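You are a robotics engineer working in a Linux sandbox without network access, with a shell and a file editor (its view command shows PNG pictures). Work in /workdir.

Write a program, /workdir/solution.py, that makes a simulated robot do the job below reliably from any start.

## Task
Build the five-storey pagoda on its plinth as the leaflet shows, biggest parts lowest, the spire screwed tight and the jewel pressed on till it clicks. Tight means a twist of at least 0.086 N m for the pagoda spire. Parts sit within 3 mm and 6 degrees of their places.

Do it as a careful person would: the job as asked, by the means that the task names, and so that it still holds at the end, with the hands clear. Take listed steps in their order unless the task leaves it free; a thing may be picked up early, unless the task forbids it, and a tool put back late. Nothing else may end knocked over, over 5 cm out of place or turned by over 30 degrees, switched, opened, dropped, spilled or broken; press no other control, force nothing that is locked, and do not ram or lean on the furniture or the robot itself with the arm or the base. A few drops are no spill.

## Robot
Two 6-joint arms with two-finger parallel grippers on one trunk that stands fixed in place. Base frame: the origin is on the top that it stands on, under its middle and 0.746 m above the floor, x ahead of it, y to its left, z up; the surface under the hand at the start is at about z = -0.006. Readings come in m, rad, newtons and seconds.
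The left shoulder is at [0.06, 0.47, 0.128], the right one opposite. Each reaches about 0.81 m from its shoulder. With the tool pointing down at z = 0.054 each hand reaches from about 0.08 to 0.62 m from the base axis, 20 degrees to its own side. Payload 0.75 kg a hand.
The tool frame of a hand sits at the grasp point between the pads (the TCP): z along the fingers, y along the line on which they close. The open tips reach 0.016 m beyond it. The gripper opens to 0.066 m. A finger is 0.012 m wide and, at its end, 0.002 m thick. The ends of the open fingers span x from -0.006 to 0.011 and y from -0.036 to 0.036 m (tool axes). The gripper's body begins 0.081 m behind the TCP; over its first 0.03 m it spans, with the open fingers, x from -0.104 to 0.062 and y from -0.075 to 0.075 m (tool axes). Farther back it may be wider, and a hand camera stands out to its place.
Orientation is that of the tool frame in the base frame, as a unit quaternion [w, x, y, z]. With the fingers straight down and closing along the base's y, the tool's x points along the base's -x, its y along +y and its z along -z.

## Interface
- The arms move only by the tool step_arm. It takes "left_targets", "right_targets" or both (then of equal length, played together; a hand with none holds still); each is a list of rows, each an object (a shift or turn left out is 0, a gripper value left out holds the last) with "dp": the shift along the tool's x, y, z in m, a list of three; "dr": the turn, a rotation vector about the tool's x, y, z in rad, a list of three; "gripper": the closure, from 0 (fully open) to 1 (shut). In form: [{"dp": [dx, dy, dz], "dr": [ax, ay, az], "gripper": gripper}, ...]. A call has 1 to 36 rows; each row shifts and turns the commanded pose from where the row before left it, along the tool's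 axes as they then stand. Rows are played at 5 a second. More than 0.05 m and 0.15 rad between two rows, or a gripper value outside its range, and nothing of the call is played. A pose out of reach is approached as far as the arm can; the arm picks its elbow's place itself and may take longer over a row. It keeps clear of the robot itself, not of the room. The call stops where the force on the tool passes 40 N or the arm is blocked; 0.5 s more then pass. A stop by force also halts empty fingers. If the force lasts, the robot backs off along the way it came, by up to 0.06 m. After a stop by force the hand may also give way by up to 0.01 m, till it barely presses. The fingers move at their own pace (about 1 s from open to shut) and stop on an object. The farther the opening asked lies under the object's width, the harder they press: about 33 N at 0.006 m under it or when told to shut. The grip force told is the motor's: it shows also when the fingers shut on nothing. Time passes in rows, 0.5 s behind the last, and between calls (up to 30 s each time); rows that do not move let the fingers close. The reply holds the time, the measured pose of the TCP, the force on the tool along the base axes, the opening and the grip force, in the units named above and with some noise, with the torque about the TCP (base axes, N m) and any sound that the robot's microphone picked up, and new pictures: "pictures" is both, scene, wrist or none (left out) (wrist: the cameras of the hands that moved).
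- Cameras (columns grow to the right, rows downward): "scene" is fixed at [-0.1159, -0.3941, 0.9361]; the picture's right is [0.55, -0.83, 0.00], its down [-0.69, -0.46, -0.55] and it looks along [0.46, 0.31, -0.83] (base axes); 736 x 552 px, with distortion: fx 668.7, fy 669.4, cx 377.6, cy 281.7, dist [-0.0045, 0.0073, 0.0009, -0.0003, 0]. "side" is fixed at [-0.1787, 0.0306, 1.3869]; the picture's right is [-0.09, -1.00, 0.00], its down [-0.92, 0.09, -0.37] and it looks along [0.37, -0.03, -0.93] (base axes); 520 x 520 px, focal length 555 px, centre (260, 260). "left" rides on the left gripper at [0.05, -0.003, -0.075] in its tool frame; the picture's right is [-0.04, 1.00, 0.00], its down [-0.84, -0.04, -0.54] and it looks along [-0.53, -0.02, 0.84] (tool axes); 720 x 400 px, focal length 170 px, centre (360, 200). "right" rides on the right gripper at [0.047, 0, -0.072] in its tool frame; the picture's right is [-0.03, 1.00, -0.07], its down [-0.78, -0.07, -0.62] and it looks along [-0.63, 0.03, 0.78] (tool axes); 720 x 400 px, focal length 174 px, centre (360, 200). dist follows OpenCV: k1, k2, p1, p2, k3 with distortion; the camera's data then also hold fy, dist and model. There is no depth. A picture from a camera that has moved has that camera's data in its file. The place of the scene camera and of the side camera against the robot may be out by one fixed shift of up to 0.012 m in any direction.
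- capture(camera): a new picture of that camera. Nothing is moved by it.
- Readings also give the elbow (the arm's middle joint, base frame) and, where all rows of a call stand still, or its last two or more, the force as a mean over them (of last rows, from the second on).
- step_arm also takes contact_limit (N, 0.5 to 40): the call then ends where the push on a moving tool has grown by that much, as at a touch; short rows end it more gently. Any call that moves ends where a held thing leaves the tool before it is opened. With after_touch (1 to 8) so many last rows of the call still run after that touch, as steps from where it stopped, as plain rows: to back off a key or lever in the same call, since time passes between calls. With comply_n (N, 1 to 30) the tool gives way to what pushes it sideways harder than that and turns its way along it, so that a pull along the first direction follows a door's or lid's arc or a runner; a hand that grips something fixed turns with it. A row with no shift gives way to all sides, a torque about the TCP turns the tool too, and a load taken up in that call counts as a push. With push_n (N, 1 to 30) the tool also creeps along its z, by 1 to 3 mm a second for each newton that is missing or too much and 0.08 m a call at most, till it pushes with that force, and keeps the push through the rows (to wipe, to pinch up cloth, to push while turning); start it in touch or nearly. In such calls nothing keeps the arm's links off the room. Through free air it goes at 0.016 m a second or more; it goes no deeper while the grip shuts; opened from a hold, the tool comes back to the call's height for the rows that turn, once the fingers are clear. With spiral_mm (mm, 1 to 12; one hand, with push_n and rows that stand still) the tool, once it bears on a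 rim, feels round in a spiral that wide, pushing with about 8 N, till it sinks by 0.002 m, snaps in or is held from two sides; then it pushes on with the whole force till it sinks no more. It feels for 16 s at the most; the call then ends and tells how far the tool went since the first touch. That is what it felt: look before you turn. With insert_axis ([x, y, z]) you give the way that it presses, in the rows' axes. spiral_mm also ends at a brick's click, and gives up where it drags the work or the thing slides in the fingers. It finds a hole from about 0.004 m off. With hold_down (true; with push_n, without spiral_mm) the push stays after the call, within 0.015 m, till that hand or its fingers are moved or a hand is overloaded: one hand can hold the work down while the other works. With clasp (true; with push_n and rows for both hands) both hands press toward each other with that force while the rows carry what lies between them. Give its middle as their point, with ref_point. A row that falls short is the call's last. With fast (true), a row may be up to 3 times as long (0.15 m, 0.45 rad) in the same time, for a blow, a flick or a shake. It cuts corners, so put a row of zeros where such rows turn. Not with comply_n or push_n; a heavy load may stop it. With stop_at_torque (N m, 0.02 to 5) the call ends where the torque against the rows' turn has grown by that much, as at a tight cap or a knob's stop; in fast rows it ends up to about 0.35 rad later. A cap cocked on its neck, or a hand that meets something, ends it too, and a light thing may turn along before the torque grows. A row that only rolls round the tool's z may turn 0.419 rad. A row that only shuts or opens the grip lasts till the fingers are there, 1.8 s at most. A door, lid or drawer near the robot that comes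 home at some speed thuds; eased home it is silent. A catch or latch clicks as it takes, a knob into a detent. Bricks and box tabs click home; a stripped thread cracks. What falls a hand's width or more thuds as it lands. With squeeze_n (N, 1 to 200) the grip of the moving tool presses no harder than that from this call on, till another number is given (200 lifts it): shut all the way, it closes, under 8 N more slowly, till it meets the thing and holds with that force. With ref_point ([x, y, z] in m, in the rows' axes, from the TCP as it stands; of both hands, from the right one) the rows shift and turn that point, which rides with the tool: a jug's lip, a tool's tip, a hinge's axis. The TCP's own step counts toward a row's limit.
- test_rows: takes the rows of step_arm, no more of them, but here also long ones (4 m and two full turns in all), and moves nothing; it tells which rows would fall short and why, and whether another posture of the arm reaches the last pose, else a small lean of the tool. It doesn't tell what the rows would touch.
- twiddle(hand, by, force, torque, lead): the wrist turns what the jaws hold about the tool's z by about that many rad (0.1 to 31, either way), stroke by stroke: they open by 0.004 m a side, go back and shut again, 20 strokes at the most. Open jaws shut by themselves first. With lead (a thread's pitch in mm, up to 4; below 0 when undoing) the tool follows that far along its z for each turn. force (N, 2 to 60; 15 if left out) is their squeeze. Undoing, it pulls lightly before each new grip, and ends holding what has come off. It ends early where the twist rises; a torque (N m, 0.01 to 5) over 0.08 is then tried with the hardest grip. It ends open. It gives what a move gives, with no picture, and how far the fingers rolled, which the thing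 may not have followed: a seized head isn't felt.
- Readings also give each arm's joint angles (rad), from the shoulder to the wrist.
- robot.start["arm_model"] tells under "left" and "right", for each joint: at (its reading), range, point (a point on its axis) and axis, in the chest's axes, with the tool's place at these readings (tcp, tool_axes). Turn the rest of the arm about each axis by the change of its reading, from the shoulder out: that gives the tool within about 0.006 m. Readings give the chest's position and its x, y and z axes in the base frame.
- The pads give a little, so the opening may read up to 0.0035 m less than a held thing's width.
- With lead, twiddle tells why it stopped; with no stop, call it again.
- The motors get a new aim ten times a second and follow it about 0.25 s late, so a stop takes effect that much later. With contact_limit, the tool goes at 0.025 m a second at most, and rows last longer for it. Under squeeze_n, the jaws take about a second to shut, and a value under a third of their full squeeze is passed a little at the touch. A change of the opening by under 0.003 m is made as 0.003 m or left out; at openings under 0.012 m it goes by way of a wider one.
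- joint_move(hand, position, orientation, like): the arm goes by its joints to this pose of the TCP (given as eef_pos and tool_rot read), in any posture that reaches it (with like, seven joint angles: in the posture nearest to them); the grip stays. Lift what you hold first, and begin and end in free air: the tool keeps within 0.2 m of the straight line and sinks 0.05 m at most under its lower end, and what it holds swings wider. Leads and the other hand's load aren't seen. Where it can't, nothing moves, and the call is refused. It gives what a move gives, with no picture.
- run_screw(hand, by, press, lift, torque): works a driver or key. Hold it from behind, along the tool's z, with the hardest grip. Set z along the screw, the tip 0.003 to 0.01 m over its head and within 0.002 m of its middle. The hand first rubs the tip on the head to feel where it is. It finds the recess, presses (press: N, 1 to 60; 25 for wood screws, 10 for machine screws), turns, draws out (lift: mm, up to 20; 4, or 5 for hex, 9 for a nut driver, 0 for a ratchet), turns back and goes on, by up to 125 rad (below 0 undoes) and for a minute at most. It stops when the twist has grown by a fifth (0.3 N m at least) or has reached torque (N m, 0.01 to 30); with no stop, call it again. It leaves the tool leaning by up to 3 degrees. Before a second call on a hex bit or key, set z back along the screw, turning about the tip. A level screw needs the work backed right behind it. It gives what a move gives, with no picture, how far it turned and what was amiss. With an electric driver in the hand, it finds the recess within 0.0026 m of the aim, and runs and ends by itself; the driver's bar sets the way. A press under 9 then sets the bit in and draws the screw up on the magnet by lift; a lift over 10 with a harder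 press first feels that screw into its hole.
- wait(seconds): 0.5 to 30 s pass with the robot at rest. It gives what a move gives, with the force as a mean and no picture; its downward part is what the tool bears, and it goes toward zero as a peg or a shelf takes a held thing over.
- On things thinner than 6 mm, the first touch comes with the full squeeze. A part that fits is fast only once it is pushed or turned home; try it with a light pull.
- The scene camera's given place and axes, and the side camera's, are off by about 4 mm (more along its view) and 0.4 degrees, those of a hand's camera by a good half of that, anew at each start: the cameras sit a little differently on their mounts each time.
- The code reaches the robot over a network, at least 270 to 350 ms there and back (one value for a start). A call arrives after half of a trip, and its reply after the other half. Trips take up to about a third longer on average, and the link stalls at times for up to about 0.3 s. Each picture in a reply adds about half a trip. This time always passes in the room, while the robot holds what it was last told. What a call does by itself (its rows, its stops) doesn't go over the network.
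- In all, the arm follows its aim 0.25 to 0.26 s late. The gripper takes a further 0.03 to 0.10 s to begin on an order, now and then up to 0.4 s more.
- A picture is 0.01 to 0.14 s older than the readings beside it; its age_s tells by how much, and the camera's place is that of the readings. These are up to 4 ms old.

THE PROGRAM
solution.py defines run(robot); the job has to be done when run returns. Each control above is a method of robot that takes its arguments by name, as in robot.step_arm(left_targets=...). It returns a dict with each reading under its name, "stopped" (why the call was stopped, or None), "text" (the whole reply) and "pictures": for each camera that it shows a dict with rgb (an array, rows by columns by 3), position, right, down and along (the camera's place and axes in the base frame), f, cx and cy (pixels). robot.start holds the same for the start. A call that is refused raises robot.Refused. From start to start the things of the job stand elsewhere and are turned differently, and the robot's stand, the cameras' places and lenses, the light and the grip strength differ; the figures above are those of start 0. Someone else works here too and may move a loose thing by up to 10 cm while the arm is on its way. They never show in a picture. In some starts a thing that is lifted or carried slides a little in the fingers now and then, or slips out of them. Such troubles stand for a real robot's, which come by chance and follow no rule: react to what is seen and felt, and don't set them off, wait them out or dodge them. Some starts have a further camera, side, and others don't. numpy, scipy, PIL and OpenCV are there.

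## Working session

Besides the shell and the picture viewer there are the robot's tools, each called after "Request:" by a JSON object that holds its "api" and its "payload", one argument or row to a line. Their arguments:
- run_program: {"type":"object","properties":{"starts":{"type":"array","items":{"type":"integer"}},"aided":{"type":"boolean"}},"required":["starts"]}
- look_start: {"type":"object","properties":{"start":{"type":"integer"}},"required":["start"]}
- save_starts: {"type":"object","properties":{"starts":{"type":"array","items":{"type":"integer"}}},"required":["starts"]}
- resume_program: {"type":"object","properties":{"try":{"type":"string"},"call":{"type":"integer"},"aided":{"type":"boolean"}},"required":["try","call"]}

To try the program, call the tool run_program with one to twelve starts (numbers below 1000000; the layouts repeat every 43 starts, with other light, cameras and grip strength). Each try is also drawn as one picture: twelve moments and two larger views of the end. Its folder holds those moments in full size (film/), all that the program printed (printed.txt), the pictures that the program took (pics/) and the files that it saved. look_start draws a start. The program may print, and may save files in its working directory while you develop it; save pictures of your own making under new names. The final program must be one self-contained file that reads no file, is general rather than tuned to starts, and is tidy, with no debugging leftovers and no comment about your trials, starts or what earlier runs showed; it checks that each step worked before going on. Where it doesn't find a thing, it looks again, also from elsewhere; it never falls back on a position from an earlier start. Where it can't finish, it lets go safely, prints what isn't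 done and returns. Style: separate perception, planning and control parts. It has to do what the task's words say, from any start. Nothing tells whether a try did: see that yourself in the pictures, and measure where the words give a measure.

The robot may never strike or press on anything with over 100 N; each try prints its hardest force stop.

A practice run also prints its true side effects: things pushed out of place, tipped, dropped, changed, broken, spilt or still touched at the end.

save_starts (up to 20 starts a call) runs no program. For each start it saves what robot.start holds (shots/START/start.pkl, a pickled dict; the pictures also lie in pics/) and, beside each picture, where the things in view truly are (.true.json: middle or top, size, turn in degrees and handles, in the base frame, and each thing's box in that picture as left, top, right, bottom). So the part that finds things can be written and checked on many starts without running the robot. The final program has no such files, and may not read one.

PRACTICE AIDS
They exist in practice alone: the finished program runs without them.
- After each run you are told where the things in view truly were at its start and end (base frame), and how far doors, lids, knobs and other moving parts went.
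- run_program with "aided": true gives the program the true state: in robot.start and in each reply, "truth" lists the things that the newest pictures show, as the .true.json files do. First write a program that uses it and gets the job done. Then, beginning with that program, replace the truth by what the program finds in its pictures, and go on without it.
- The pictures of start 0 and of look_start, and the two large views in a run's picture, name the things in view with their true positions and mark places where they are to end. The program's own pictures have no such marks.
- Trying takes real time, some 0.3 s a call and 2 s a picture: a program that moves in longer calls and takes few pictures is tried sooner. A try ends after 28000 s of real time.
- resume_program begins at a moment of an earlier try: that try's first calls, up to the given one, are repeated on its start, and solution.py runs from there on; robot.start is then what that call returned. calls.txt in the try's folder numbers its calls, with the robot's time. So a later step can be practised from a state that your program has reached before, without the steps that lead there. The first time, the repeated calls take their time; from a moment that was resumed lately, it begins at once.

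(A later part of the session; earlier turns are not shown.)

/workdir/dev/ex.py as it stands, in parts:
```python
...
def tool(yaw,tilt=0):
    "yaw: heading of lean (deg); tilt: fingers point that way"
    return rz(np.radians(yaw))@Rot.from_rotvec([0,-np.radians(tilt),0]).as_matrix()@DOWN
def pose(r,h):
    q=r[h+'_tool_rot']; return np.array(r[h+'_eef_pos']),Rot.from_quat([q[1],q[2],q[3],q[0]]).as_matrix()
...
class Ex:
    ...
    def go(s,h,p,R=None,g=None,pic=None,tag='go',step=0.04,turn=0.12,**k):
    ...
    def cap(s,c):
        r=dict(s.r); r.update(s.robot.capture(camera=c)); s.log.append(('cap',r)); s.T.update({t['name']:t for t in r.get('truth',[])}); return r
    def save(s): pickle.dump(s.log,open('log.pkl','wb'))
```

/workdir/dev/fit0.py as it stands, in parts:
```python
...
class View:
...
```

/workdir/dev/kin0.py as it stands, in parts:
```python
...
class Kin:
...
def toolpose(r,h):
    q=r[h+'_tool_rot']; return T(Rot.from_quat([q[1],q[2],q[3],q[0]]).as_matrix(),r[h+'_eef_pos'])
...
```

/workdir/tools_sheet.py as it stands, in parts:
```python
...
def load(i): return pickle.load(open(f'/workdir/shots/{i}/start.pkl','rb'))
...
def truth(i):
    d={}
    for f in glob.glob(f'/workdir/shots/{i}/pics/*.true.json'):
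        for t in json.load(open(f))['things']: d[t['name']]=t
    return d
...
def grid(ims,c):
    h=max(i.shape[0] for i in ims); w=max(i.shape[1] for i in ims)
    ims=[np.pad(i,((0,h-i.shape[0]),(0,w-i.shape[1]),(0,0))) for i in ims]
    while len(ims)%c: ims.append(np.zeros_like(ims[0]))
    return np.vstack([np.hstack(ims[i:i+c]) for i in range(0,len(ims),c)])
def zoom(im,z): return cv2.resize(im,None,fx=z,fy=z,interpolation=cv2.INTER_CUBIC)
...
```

View /workdir/view/sheet.png

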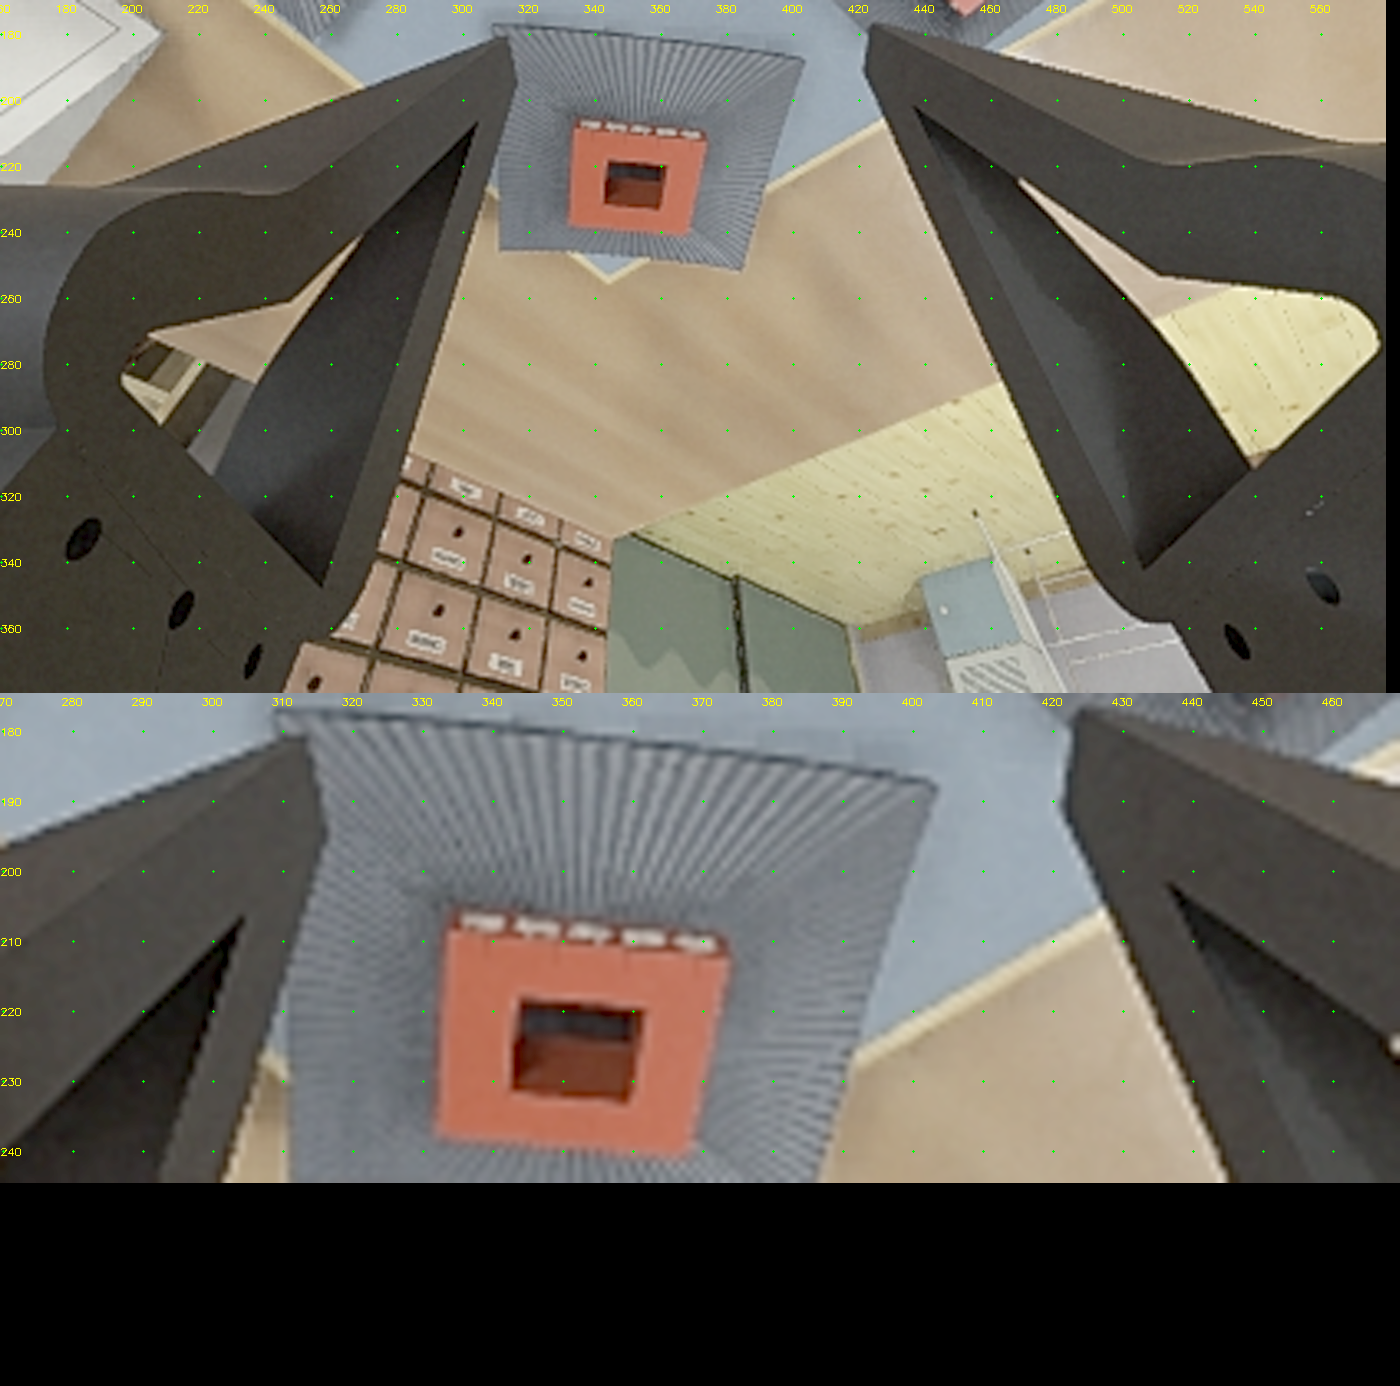

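View /workdir/view/sheet2.png

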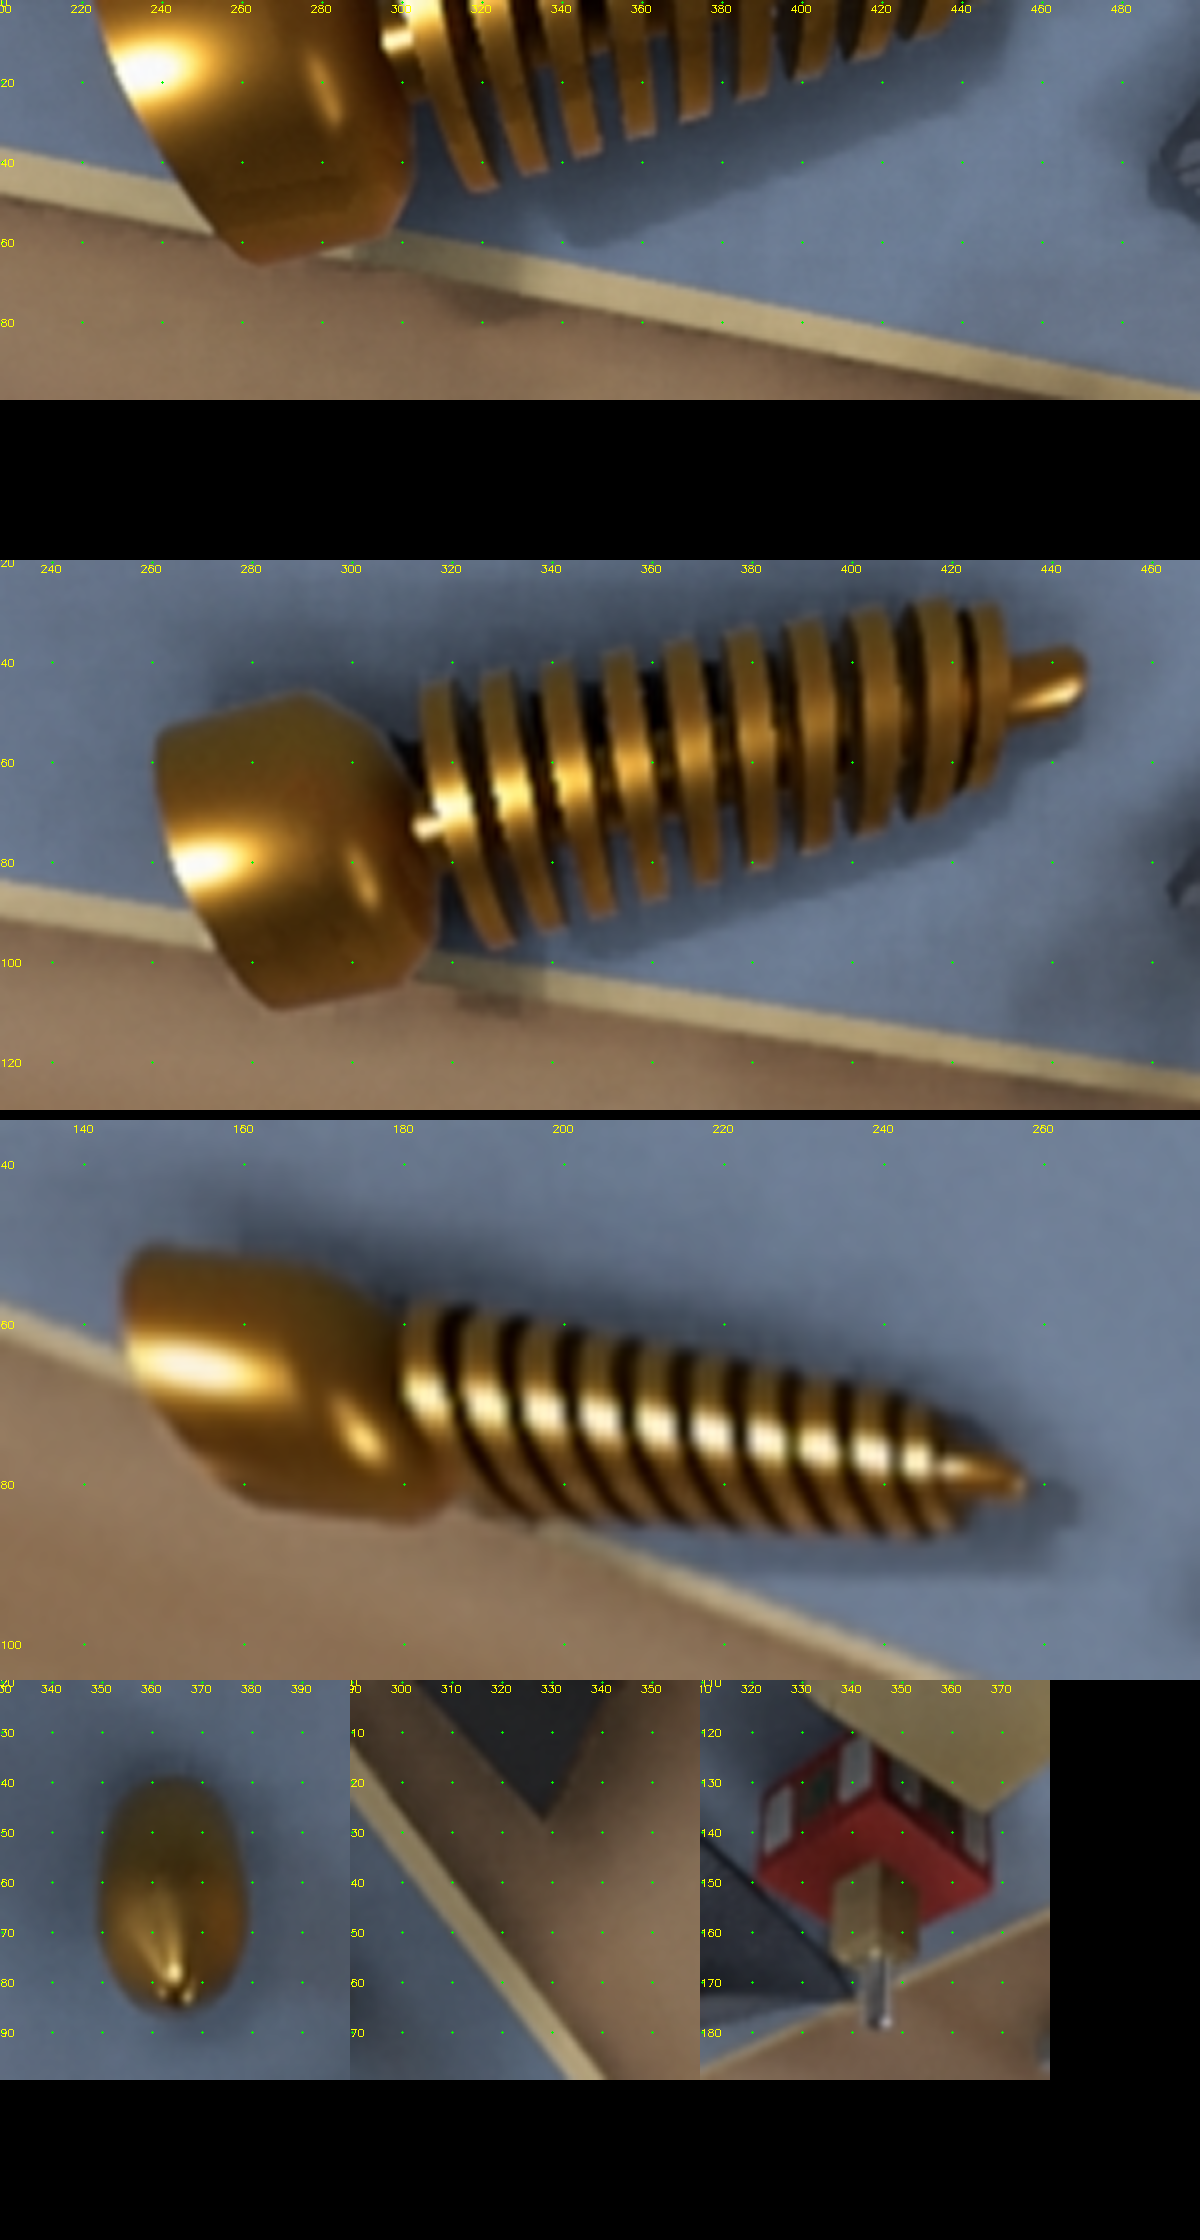

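```bash
cd /workdir; cat > /tmp/a.py <<'E'
import sys; sys.path[:0]=['/workdir','/workdir/dev']
from kin0 import *
L=pickle.load(open('runs/005_start0/log.pkl','rb')); r=L[37][1]
v=View(r['pictures']['left']); C=inv(toolpose(r,'left'))@v.read
pts={'tipnear':((313.8,180.5),(423,176)),'tipfar':((316.3,195),(421.3,190.5)),'outer':((193,225.5),(556,211)),'farend':((270,342),(487,335)),'knee':((247,228),(510,219)),'holetip':((304.5,206),(436,201.5)),'holebot':((257,347),(507,342)),'h2':((247,261),(511,253)),'h3':((196,285),(578,275)),'corner':((260,362),(504,357))}
def res(x):
    Ci=inv(T(None,[0.0029,x[0]/1000,-0.003])@C@T(rv([0,x[1],x[2]]))); o=[]
    for i,(a,b) in enumerate(pts.values()):
        p=x[3+3*i:6+3*i]/1000; o+=list(v.px(ap(Ci,p*[1,-1,1]))-a)+list(v.px(ap(Ci,p))-b)
    return np.r_[o,x[1:3]/0.005]
s=least_squares(res,np.r_[0,0,0,np.tile([0,33,0],len(pts))]); print(s.x[:3])
for i,k in enumerate(pts): print(k,s.x[3+3*i:6+3*i],s.fun[4*i:4*i+4])
K=Kin(load(0)['arm_model']['left']); print(np.linalg.norm(np.diff(np.vstack([K.P,K.M[:3,3]]),axis=0),axis=1)*1000)
for i in range(43):
    t=truth(i)
    if 'pagoda leaflet' not in t: continue
    l=t['pagoda leaflet']; a=np.radians(l['yaw']+90); d=np.array([np.cos(a),np.sin(a),0]); e=np.array([-d[1],d[0],0])
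    f=lambda n:(round((np.array(l['centre'])-t[n]['centre'])@d-0.0965,3),round((np.array(t[n]['centre'])-l['centre'])@e,3))
    near=min((f(n)[0],n) for n in t if 'board' not in n and 'leaf' not in n and abs(f(n)[1])<0.24)
    print(i,l['centre'][:2],l['yaw']+90,*f('pagoda plinth'),*near,t['storey board']['yaw']+90,t['roof board']['yaw']+90)
E
python3 /tmp/a.py
cat > solution.py <<'E'
import sys; sys.path.insert(0,'/workdir/dev')
from ex import *
def run(robot):
    e=Ex(robot); rng=np.random.default_rng(1)
    try:
        e.go('left',[0.33,0.4,0.25],tool(0,0)); e.go('right',[0.33,-0.4,0.25],tool(0,0))
        e.cap('side')
        pl=np.array(e.T['pagoda plinth']['centre'])
        for h,b,sg in (('right','storey board',-1),('left','roof board',1)):
            c=np.array(e.T[b]['centre']); sh=np.array([0.06,0.47*sg,0])
            for k in range(14):
                p=(c if k<7 else pl)+np.r_[rng.uniform(-0.06,0.03),rng.uniform(-0.05,0.05),0]; p[2]=rng.uniform(0.12,0.2) if k<9 else rng.uniform(0.15,0.3)
                d=p-sh; r=np.hypot(*d[:2]); az=np.degrees(np.arctan2(d[1],d[0]))
                if k<9:
                    p[:2]=sh[:2]+d[:2]/r*np.clip(r,0.28,0.48); R=tool(az+rng.uniform(-80,80),rng.uniform(-10,10))
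                else:
                    p[:2]=sh[:2]+d[:2]/r*np.clip(r-0.06,0.4,0.5); R=tool(az+rng.uniform(-40,40),rng.uniform(20,40))
                e.go(h,p,R,pic='wrist',g=rng.choice([0,0.4,0.7,0.9]),tag='')
                if 'reach' in e.r['text']: print(h,k,'reach'); e.cmd[h]=pose(e.r,h)
            if h=='right':
                for n in ('pagoda spire','spire jewel'):
                    if n not in e.T: continue
                    c=np.array(e.T[n]['centre']); d=c-sh; az=np.degrees(np.arctan2(d[1],d[0]))
                    e.go(h,[*c[:2],0.15],tool(az,0),g=0,tag='')
                    for y,t,z in ((-60,0,0.08),(0,0,0.08),(60,0,0.08),(0,20,0.08),(0,0,0.08),(0,0,c[2]+0.04)):
                        e.go(h,[*c[:2],z],tool(az+y,t),pic='wrist',tag='')
                        if 'reach' in e.r['text']: print(h,n,'reach'); e.cmd[h]=pose(e.r,h)
                    e.go(h,[*c[:2],0.15],tool(az,0),tag='')
            e.go(h,[0.33,0.4*sg,0.25],tool(0,0),g=0)
    finally: e.save()
E
```

```text
[-0.28  0.    0.  ]
tipnear [ 8.54 32.88 16.13] [ 0.    0.01 -0.   -0.01]
tipfar [-0.06 32.37 13.55] [-0.01 -0.17  0.01  0.16]
outer [-2.9  94.03 -7.99] [-0.02 -0.61  0.02  0.59]
farend [-32.63  44.29 -48.92] [-0.02 -1.1   0.02  1.07]
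knee [ 20.88  37.35 -39.91] [ 0.01  0.24 -0.01 -0.23]
holetip [ 1.55 35.42 -1.03] [ 0.01  0.28 -0.01 -0.27]
holebot [-13.5   38.59 -56.74] [ 0.    0.19 -0.   -0.19]
h2 [ 10.06  40.11 -42.79] [ 0.01  0.23 -0.01 -0.22]
h3 [ 18.25  41.07 -55.42] [ 0.02  0.59 -0.02 -0.57]
corner [-20.55  39.36 -58.43] [-0.   -0.09  0.    0.09]
[ 48.   305.93 200.    99.94 104.71  95.01]
1 [0.599, 0.014] 0.0 0.185 0.006 0.092 medium pagoda roof -1.0 -1.0
2 [0.519, 0.002] -9.0 0.237 0.03 0.088 medium pagoda roof -15.0 -10.0
3 [0.598, -0.005] -2.0 0.264 0.038 0.095 medium pagoda roof -2.0 -7.0
5 [0.595, -0.106] -13.0 0.227 0.004 0.141 medium pagoda roof -17.0 -19.0
7 [0.593, 0.011] -10.0 0.269 -0.007 0.096 smallest pagoda roof -14.0 -18.0
8 [0.603, 0.03] -7.0 0.277 -0.006 0.085 smallest pagoda roof 0.0 -6.0
9 [0.618, 0.052] 12.0 0.189 0.0 0.102 smallest pagoda roof 14.0 12.0
10 [0.596, 0.077] 7.0 0.283 -0.006 0.082 smallest pagoda roof 4.0 4.0
12 [0.661, -0.106] 6.0 0.238 0.127 0.07 pagoda spire 11.0 5.0
13 [0.59, 0.037] 9.0 0.214 -0.007 0.112 big pagoda roof 4.0 17.0
14 [0.584, 0.062] -3.0 0.203 0.034 0.069 smallest pagoda roof 0.0 -5.0
15 [0.552, 0.054] 15.0 0.199 -0.042 0.115 medium pagoda roof 12.0 12.0
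17 [0.596, 0.144] 9.0 0.153 -0.033 0.095 medium pagoda roof 8.0 3.0
18 [0.619, -0.048] -9.0 0.277 0.033 0.087 big pagoda storey -2.0 -10.0
19 [0.593, 0.018] -11.0 0.16 -0.022 0.105 small pagoda roof -1.0 -17.0
20 [0.631, -0.033] -8.0 0.156 0.016 0.091 medium pagoda roof -8.0 -8.0
21 [0.59, -0.045] -16.0 0.234 -0.023 0.08 big pagoda roof -14.0 -14.0
22 [0.632, 0.045] 1.0 0.188 0.057 0.071 medium pagoda roof 5.0 0.0
23 [0.574, -0.047] -11.0 0.305 0.036 0.11 medium pagoda roof -25.0 -16.0
24 [0.626, 0.002] -13.0 0.217 -0.015 0.104 medium pagoda roof -6.0 -19.0
25 [0.614, 0.024] 10.0 0.252 0.014 0.088 smallest pagoda roof 13.0 10.0
26 [0.624, -0.03] -9.0 0.173 0.027 0.057 big pagoda storey -3.0 -9.0
27 [0.589, 0.018] 0.0 0.221 0.008 0.104 medium pagoda roof 5.0 3.0
28 [0.637, -0.025] 2.0 0.28 0.027 0.087 big pagoda storey 4.0 4.0
29 [0.575, -0.03] -9.0 0.141 -0.009 0.077 smallest pagoda roof -15.0 -8.0
30 [0.603, 0.1] 9.0 0.133 -0.012 0.113 smallest pagoda roof 6.0 8.0
31 [0.618, 0.109] -1.0 0.217 -0.008 0.083 medium pagoda roof 3.0 -2.0
32 [0.622, 0.014] -8.0 0.215 0.005 0.053 big pagoda storey -5.0 -9.0
33 [0.617, -0.05] -8.0 0.142 -0.034 0.101 small pagoda roof -10.0 -12.0
34 [0.624, 0.008] -3.0 0.224 -0.007 0.1 medium pagoda roof -5.0 -5.0
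35 [0.622, 0.035] -4.0 0.258 0.032 0.099 big pagoda roof 1.0 -9.0
36 [0.509, -0.031] -14.0 0.181 0.039 0.102 medium pagoda roof -11.0 -15.0
37 [0.527, -0.061] -17.0 0.136 -0.005 0.075 smallest pagoda roof -11.0 -17.0
38 [0.64, 0.06] -1.0 0.232 0.005 0.052 pagoda spire -3.0 2.0
39 [0.576, -0.03] -10.0 0.244 0.017 0.098 smallest pagoda roof -11.0 -11.0
40 [0.602, -0.004] -9.0 0.152 0.002 0.082 smallest pagoda roof -13.0 -13.0
41 [0.599, 0.039] 10.0 0.159 -0.017 0.088 big pagoda roof 15.0 7.0
42 [0.59, 0.076] -4.0 0.254 -0.007 0.093 smallest pagoda roof -3.0 -22.0
```

Request:
{"api": "run_program", "payload": {
  "starts": [1,8,10],
  "aided": true
}}

```text
start 1: the program ran to its end; ended at 132 s after 49 calls; force stops 0; side effects: none; picture: runs/007_start1/film.png
truly, at the start (base frame, m): pagoda plinth middle [0.317, 0.02, 0.012], turned 87.0 degrees; biggest pagoda storey middle [0.223, -0.207, 0.032], turned -62.0 degrees; biggest pagoda roof middle [0.399, 0.385, 0.015], turned -51.0 degrees; big pagoda storey middle [0.453, -0.253, 0.029], turned 26.0 degrees; big pagoda roof middle [0.276, 0.2, 0.015], turned 92.0 degrees; medium pagoda storey middle [0.258, -0.126, 0.029], turned -87.0 degrees; medium pagoda roof middle [0.411, 0.199, 0.015], turned 166.0 degrees; small pagoda storey middle [0.341, -0.294, 0.029], turned 42.0 degrees; small pagoda roof middle [0.183, 0.353, 0.013], turned 30.0 degrees; smallest pagoda storey middle [0.288, -0.316, 0.03], turned 75.0 degrees; smallest pagoda roof middle [0.391, -0.147, 0.014], turned 20.0 degrees; pagoda spire middle [0.355, -0.365, 0.006], turned -77.0 degrees; spire jewel middle [0.219, -0.37, 0.004], turned 94.0 degrees; storey board middle [0.334, -0.208, 0.005], turned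 -91.0 degrees; roof board middle [0.341, 0.283, 0.002], turned -91.0 degrees; pagoda leaflet middle [0.599, 0.014, 0.13], turned -90.0 degrees
truly, at the end (base frame, m): pagoda plinth middle [0.317, 0.02, 0.012], turned 87.0 degrees; biggest pagoda storey middle [0.223, -0.207, 0.032], turned -62.0 degrees; biggest pagoda roof middle [0.399, 0.385, 0.015], turned -51.0 degrees; big pagoda storey middle [0.453, -0.253, 0.029], turned 26.0 degrees; big pagoda roof middle [0.276, 0.2, 0.015], turned 92.0 degrees; medium pagoda storey middle [0.258, -0.126, 0.029], turned -87.0 degrees; medium pagoda roof middle [0.411, 0.199, 0.015], turned 166.0 degrees; small pagoda storey middle [0.341, -0.294, 0.029], turned 42.0 degrees; small pagoda roof middle [0.183, 0.353, 0.013], turned 30.0 degrees; smallest pagoda storey middle [0.288, -0.316, 0.03], turned 75.0 degrees; smallest pagoda roof middle [0.391, -0.147, 0.014], turned 20.0 degrees; pagoda spire middle [0.355, -0.365, 0.006], turned -77.0 degrees; spire jewel middle [0.219, -0.37, 0.004], turned 94.0 degrees; roof board middle [0.341, 0.283, 0.002], turned -91.0 degrees; storey board middle [0.334, -0.208, 0.005], turned -91.0 degrees
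go 2.5 [0.3317 0.3999 0.249 ] err [ 1.7 -0.1 -1. ] [-0.5  0.6  0.3] [2.7, -0.7, 1.4] [0.08, 0.09, 0.05] 0.0661 0.0 None {}
go 3.9 [ 0.3322 -0.3978  0.251 ] err [2.2 2.2 1. ] [ 0.  -0.2  0. ] [1.7, 1.2, 2.1] [0.03, -0.09, 0.01] 0.0661 0.0 None {}
go 91.2 [ 0.3266 -0.3994  0.2488] err [-3.4  0.6 -1.2] [0.1 0.  0.7] [-1.2, -0.7, -1.8] [0.0, -0.08, -0.03] 0.0661 0.0 None {}
go 131.8 [0.3275 0.3977 0.2488] err [-2.5 -2.3 -1.2] [-1.   0.1 -0.5] [-2.4, 0.5, -2.3] [-0.02, -0.09, 0.04] 0.0659 0.0 None {}

start 8: the program ran to its end; ended at 134 s after 49 calls; force stops 0; side effects: none; picture: runs/007_start8/film.png
truly, at the start (base frame, m): pagoda plinth middle [0.232, 0.07, 0.011], turned -48.0 degrees; biggest pagoda storey middle [0.17, -0.197, 0.028], turned -4.0 degrees; biggest pagoda roof middle [0.282, 0.241, 0.013], turned 94.0 degrees; big pagoda storey middle [0.424, -0.19, 0.028], turned 63.0 degrees; big pagoda roof middle [0.416, 0.383, 0.013], turned -1.0 degrees; medium pagoda storey middle [0.199, -0.106, 0.028], turned 177.0 degrees; medium pagoda roof middle [0.422, 0.199, 0.013], turned -3.0 degrees; small pagoda storey middle [0.304, -0.098, 0.028], turned -136.0 degrees; small pagoda roof middle [0.239, 0.4, 0.013], turned -131.0 degrees; smallest pagoda storey middle [0.308, -0.237, 0.029], turned -107.0 degrees; smallest pagoda roof middle [0.404, -0.099, 0.013], turned 99.0 degrees; pagoda spire middle [0.299, -0.307, 0.012], turned 1.0 degrees; spire jewel middle [0.2, -0.325, 0.002], turned -71.0 degrees; pagoda leaflet middle [0.603, 0.03, 0.129], turned -97.0 degrees; storey board middle [0.32, -0.177, 0.004], turned -90.0 degrees; roof board middle [0.362, 0.306, 0.0], turned -96.0 degrees
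truly, at the end (base frame, m): pagoda plinth middle [0.232, 0.07, 0.011], turned -48.0 degrees; biggest pagoda storey middle [0.17, -0.197, 0.028], turned -4.0 degrees; biggest pagoda roof middle [0.282, 0.241, 0.013], turned 94.0 degrees; big pagoda storey middle [0.424, -0.19, 0.028], turned 63.0 degrees; big pagoda roof middle [0.416, 0.383, 0.013], turned -1.0 degrees; medium pagoda storey middle [0.199, -0.106, 0.028], turned 177.0 degrees; medium pagoda roof middle [0.422, 0.199, 0.013], turned -3.0 degrees; small pagoda storey middle [0.304, -0.098, 0.028], turned -136.0 degrees; small pagoda roof middle [0.239, 0.4, 0.013], turned -131.0 degrees; smallest pagoda storey middle [0.308, -0.237, 0.029], turned -107.0 degrees; smallest pagoda roof middle [0.404, -0.099, 0.013], turned 99.0 degrees; pagoda spire middle [0.299, -0.307, 0.012], turned 1.0 degrees; spire jewel middle [0.2, -0.325, 0.002], turned -71.0 degrees; roof board middle [0.362, 0.306, 0.0], turned -96.0 degrees; storey board middle [0.32, -0.177, 0.004], turned -90.0 degrees
go 2.8 [0.3312 0.4005 0.2487] err [ 1.2  0.5 -1.3] [-0.7 -0.1  0.3] [2.0, -0.2, 0.8] [0.0, -0.08, -0.01] 0.066 0.1 None {}
go 4.4 [ 0.3295 -0.3997  0.2482] err [-0.5  0.3 -1.8] [0.2 0.6 0. ] [3.2, 0.6, 1.5] [-0.06, 0.13, 0.03] 0.066 0.0 None {}
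go 92.8 [ 0.3269 -0.3998  0.2482] err [-3.1  0.2 -1.8] [ 0.2 -0.1  0.2] [-1.4, -1.2, -1.9] [-0.02, -0.09, -0.05] 0.066 0.0 None {}
go 133.9 [0.3268 0.4016 0.2485] err [-3.2  1.6 -1.5] [-1.3  0.  -0.3] [-1.9, 0.6, -1.8] [-0.04, -0.06, -0.01] 0.066 0.1 None {}

start 10: the program ran to its end; ended at 131 s after 49 calls; force stops 0; side effects: none; picture: runs/007_start10/film.png
truly, at the start (base frame, m): pagoda plinth middle [0.22, 0.025, 0.011], turned 104.0 degrees; biggest pagoda storey middle [0.246, -0.22, 0.033], turned -69.0 degrees; biggest pagoda roof middle [0.363, 0.383, 0.013], turned 115.0 degrees; big pagoda storey middle [0.391, -0.336, 0.029], turned -173.0 degrees; big pagoda roof middle [0.263, 0.198, 0.013], turned -8.0 degrees; medium pagoda storey middle [0.259, -0.107, 0.029], turned -141.0 degrees; medium pagoda roof middle [0.2, 0.342, 0.013], turned -7.0 degrees; small pagoda storey middle [0.326, -0.095, 0.029], turned 138.0 degrees; small pagoda roof middle [0.434, -0.119, 0.013], turned 24.0 degrees; smallest pagoda storey middle [0.312, -0.289, 0.03], turned -109.0 degrees; smallest pagoda roof middle [0.401, 0.202, 0.013], turned -75.0 degrees; pagoda spire middle [0.456, -0.31, 0.012], turned 51.0 degrees; spire jewel middle [0.209, -0.365, 0.002], turned -84.0 degrees; pagoda leaflet middle [0.596, 0.077, 0.128], turned -83.0 degrees; storey board middle [0.352, -0.203, 0.003], turned -86.0 degrees; roof board middle [0.314, 0.285, -0.001], turned -86.0 degrees
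truly, at the end (base frame, m): pagoda plinth middle [0.22, 0.025, 0.011], turned 104.0 degrees; biggest pagoda storey middle [0.246, -0.22, 0.033], turned -69.0 degrees; biggest pagoda roof middle [0.363, 0.383, 0.013], turned 115.0 degrees; big pagoda storey middle [0.391, -0.336, 0.029], turned -173.0 degrees; big pagoda roof middle [0.263, 0.198, 0.013], turned -8.0 degrees; medium pagoda storey middle [0.259, -0.107, 0.029], turned -141.0 degrees; medium pagoda roof middle [0.2, 0.342, 0.013], turned -7.0 degrees; small pagoda storey middle [0.326, -0.095, 0.029], turned 138.0 degrees; small pagoda roof middle [0.434, -0.119, 0.013], turned 24.0 degrees; smallest pagoda storey middle [0.312, -0.289, 0.03], turned -109.0 degrees; smallest pagoda roof middle [0.401, 0.202, 0.013], turned -75.0 degrees; pagoda spire middle [0.456, -0.31, 0.012], turned 51.0 degrees; spire jewel middle [0.209, -0.365, 0.002], turned -84.0 degrees; roof board middle [0.314, 0.285, -0.001], turned -86.0 degrees; storey board middle [0.352, -0.203, 0.003], turned -86.0 degrees
go 2.8 [0.3292 0.3987 0.2493] err [-0.8 -1.3 -0.7] [-0.3  0.1  0.1] [3.0, -0.9, 0.1] [0.04, -0.08, 0.05] 0.066 0.0 None {}
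go 4.0 [ 0.3305 -0.3992  0.2471] err [ 0.5  0.8 -2.9] [-0.1  0.6  0.1] [2.7, 1.8, 1.7] [0.0, 0.06, -0.02] 0.066 0.0 None {}
go 91.2 [ 0.3285 -0.4009  0.2458] err [-1.5 -0.9 -4.2] [0.  0.2 0.2] [-2.6, 0.1, -2.3] [-0.03, -0.05, 0.01] 0.066 0.0 None {}
go 131.2 [0.3244 0.3989 0.2455] err [-5.6 -1.1 -4.5] [-1.1  0.1 -0.1] [-1.9, -0.2, -1.2] [-0.04, -0.02, -0.01] 0.066 0.0 None {}
```

```bash
cd /workdir
cat > /tmp/a.py <<'E'
import sys; sys.path[:0]=['/workdir','/workdir/dev']
from kin0 import *
ims=[];big=[]
for s in (1,8,10):
    L=pickle.load(open(f'runs/007_start{s}/log.pkl','rb'))
    P=[r['pictures']['right']['rgb'] for t,r in L[1:] if 'right' in r['pictures']]
    for i in (18,19,22,23): ims.append(zoom(P[i][100:230,300:420],3))
    big+=[P[1][:260],P[10][:260]]
save('sheet.png',grid(ims,4)); save('sheet2.png',grid(big,2))
E
python3 /tmp/a.py
```

```text
(no output)
```

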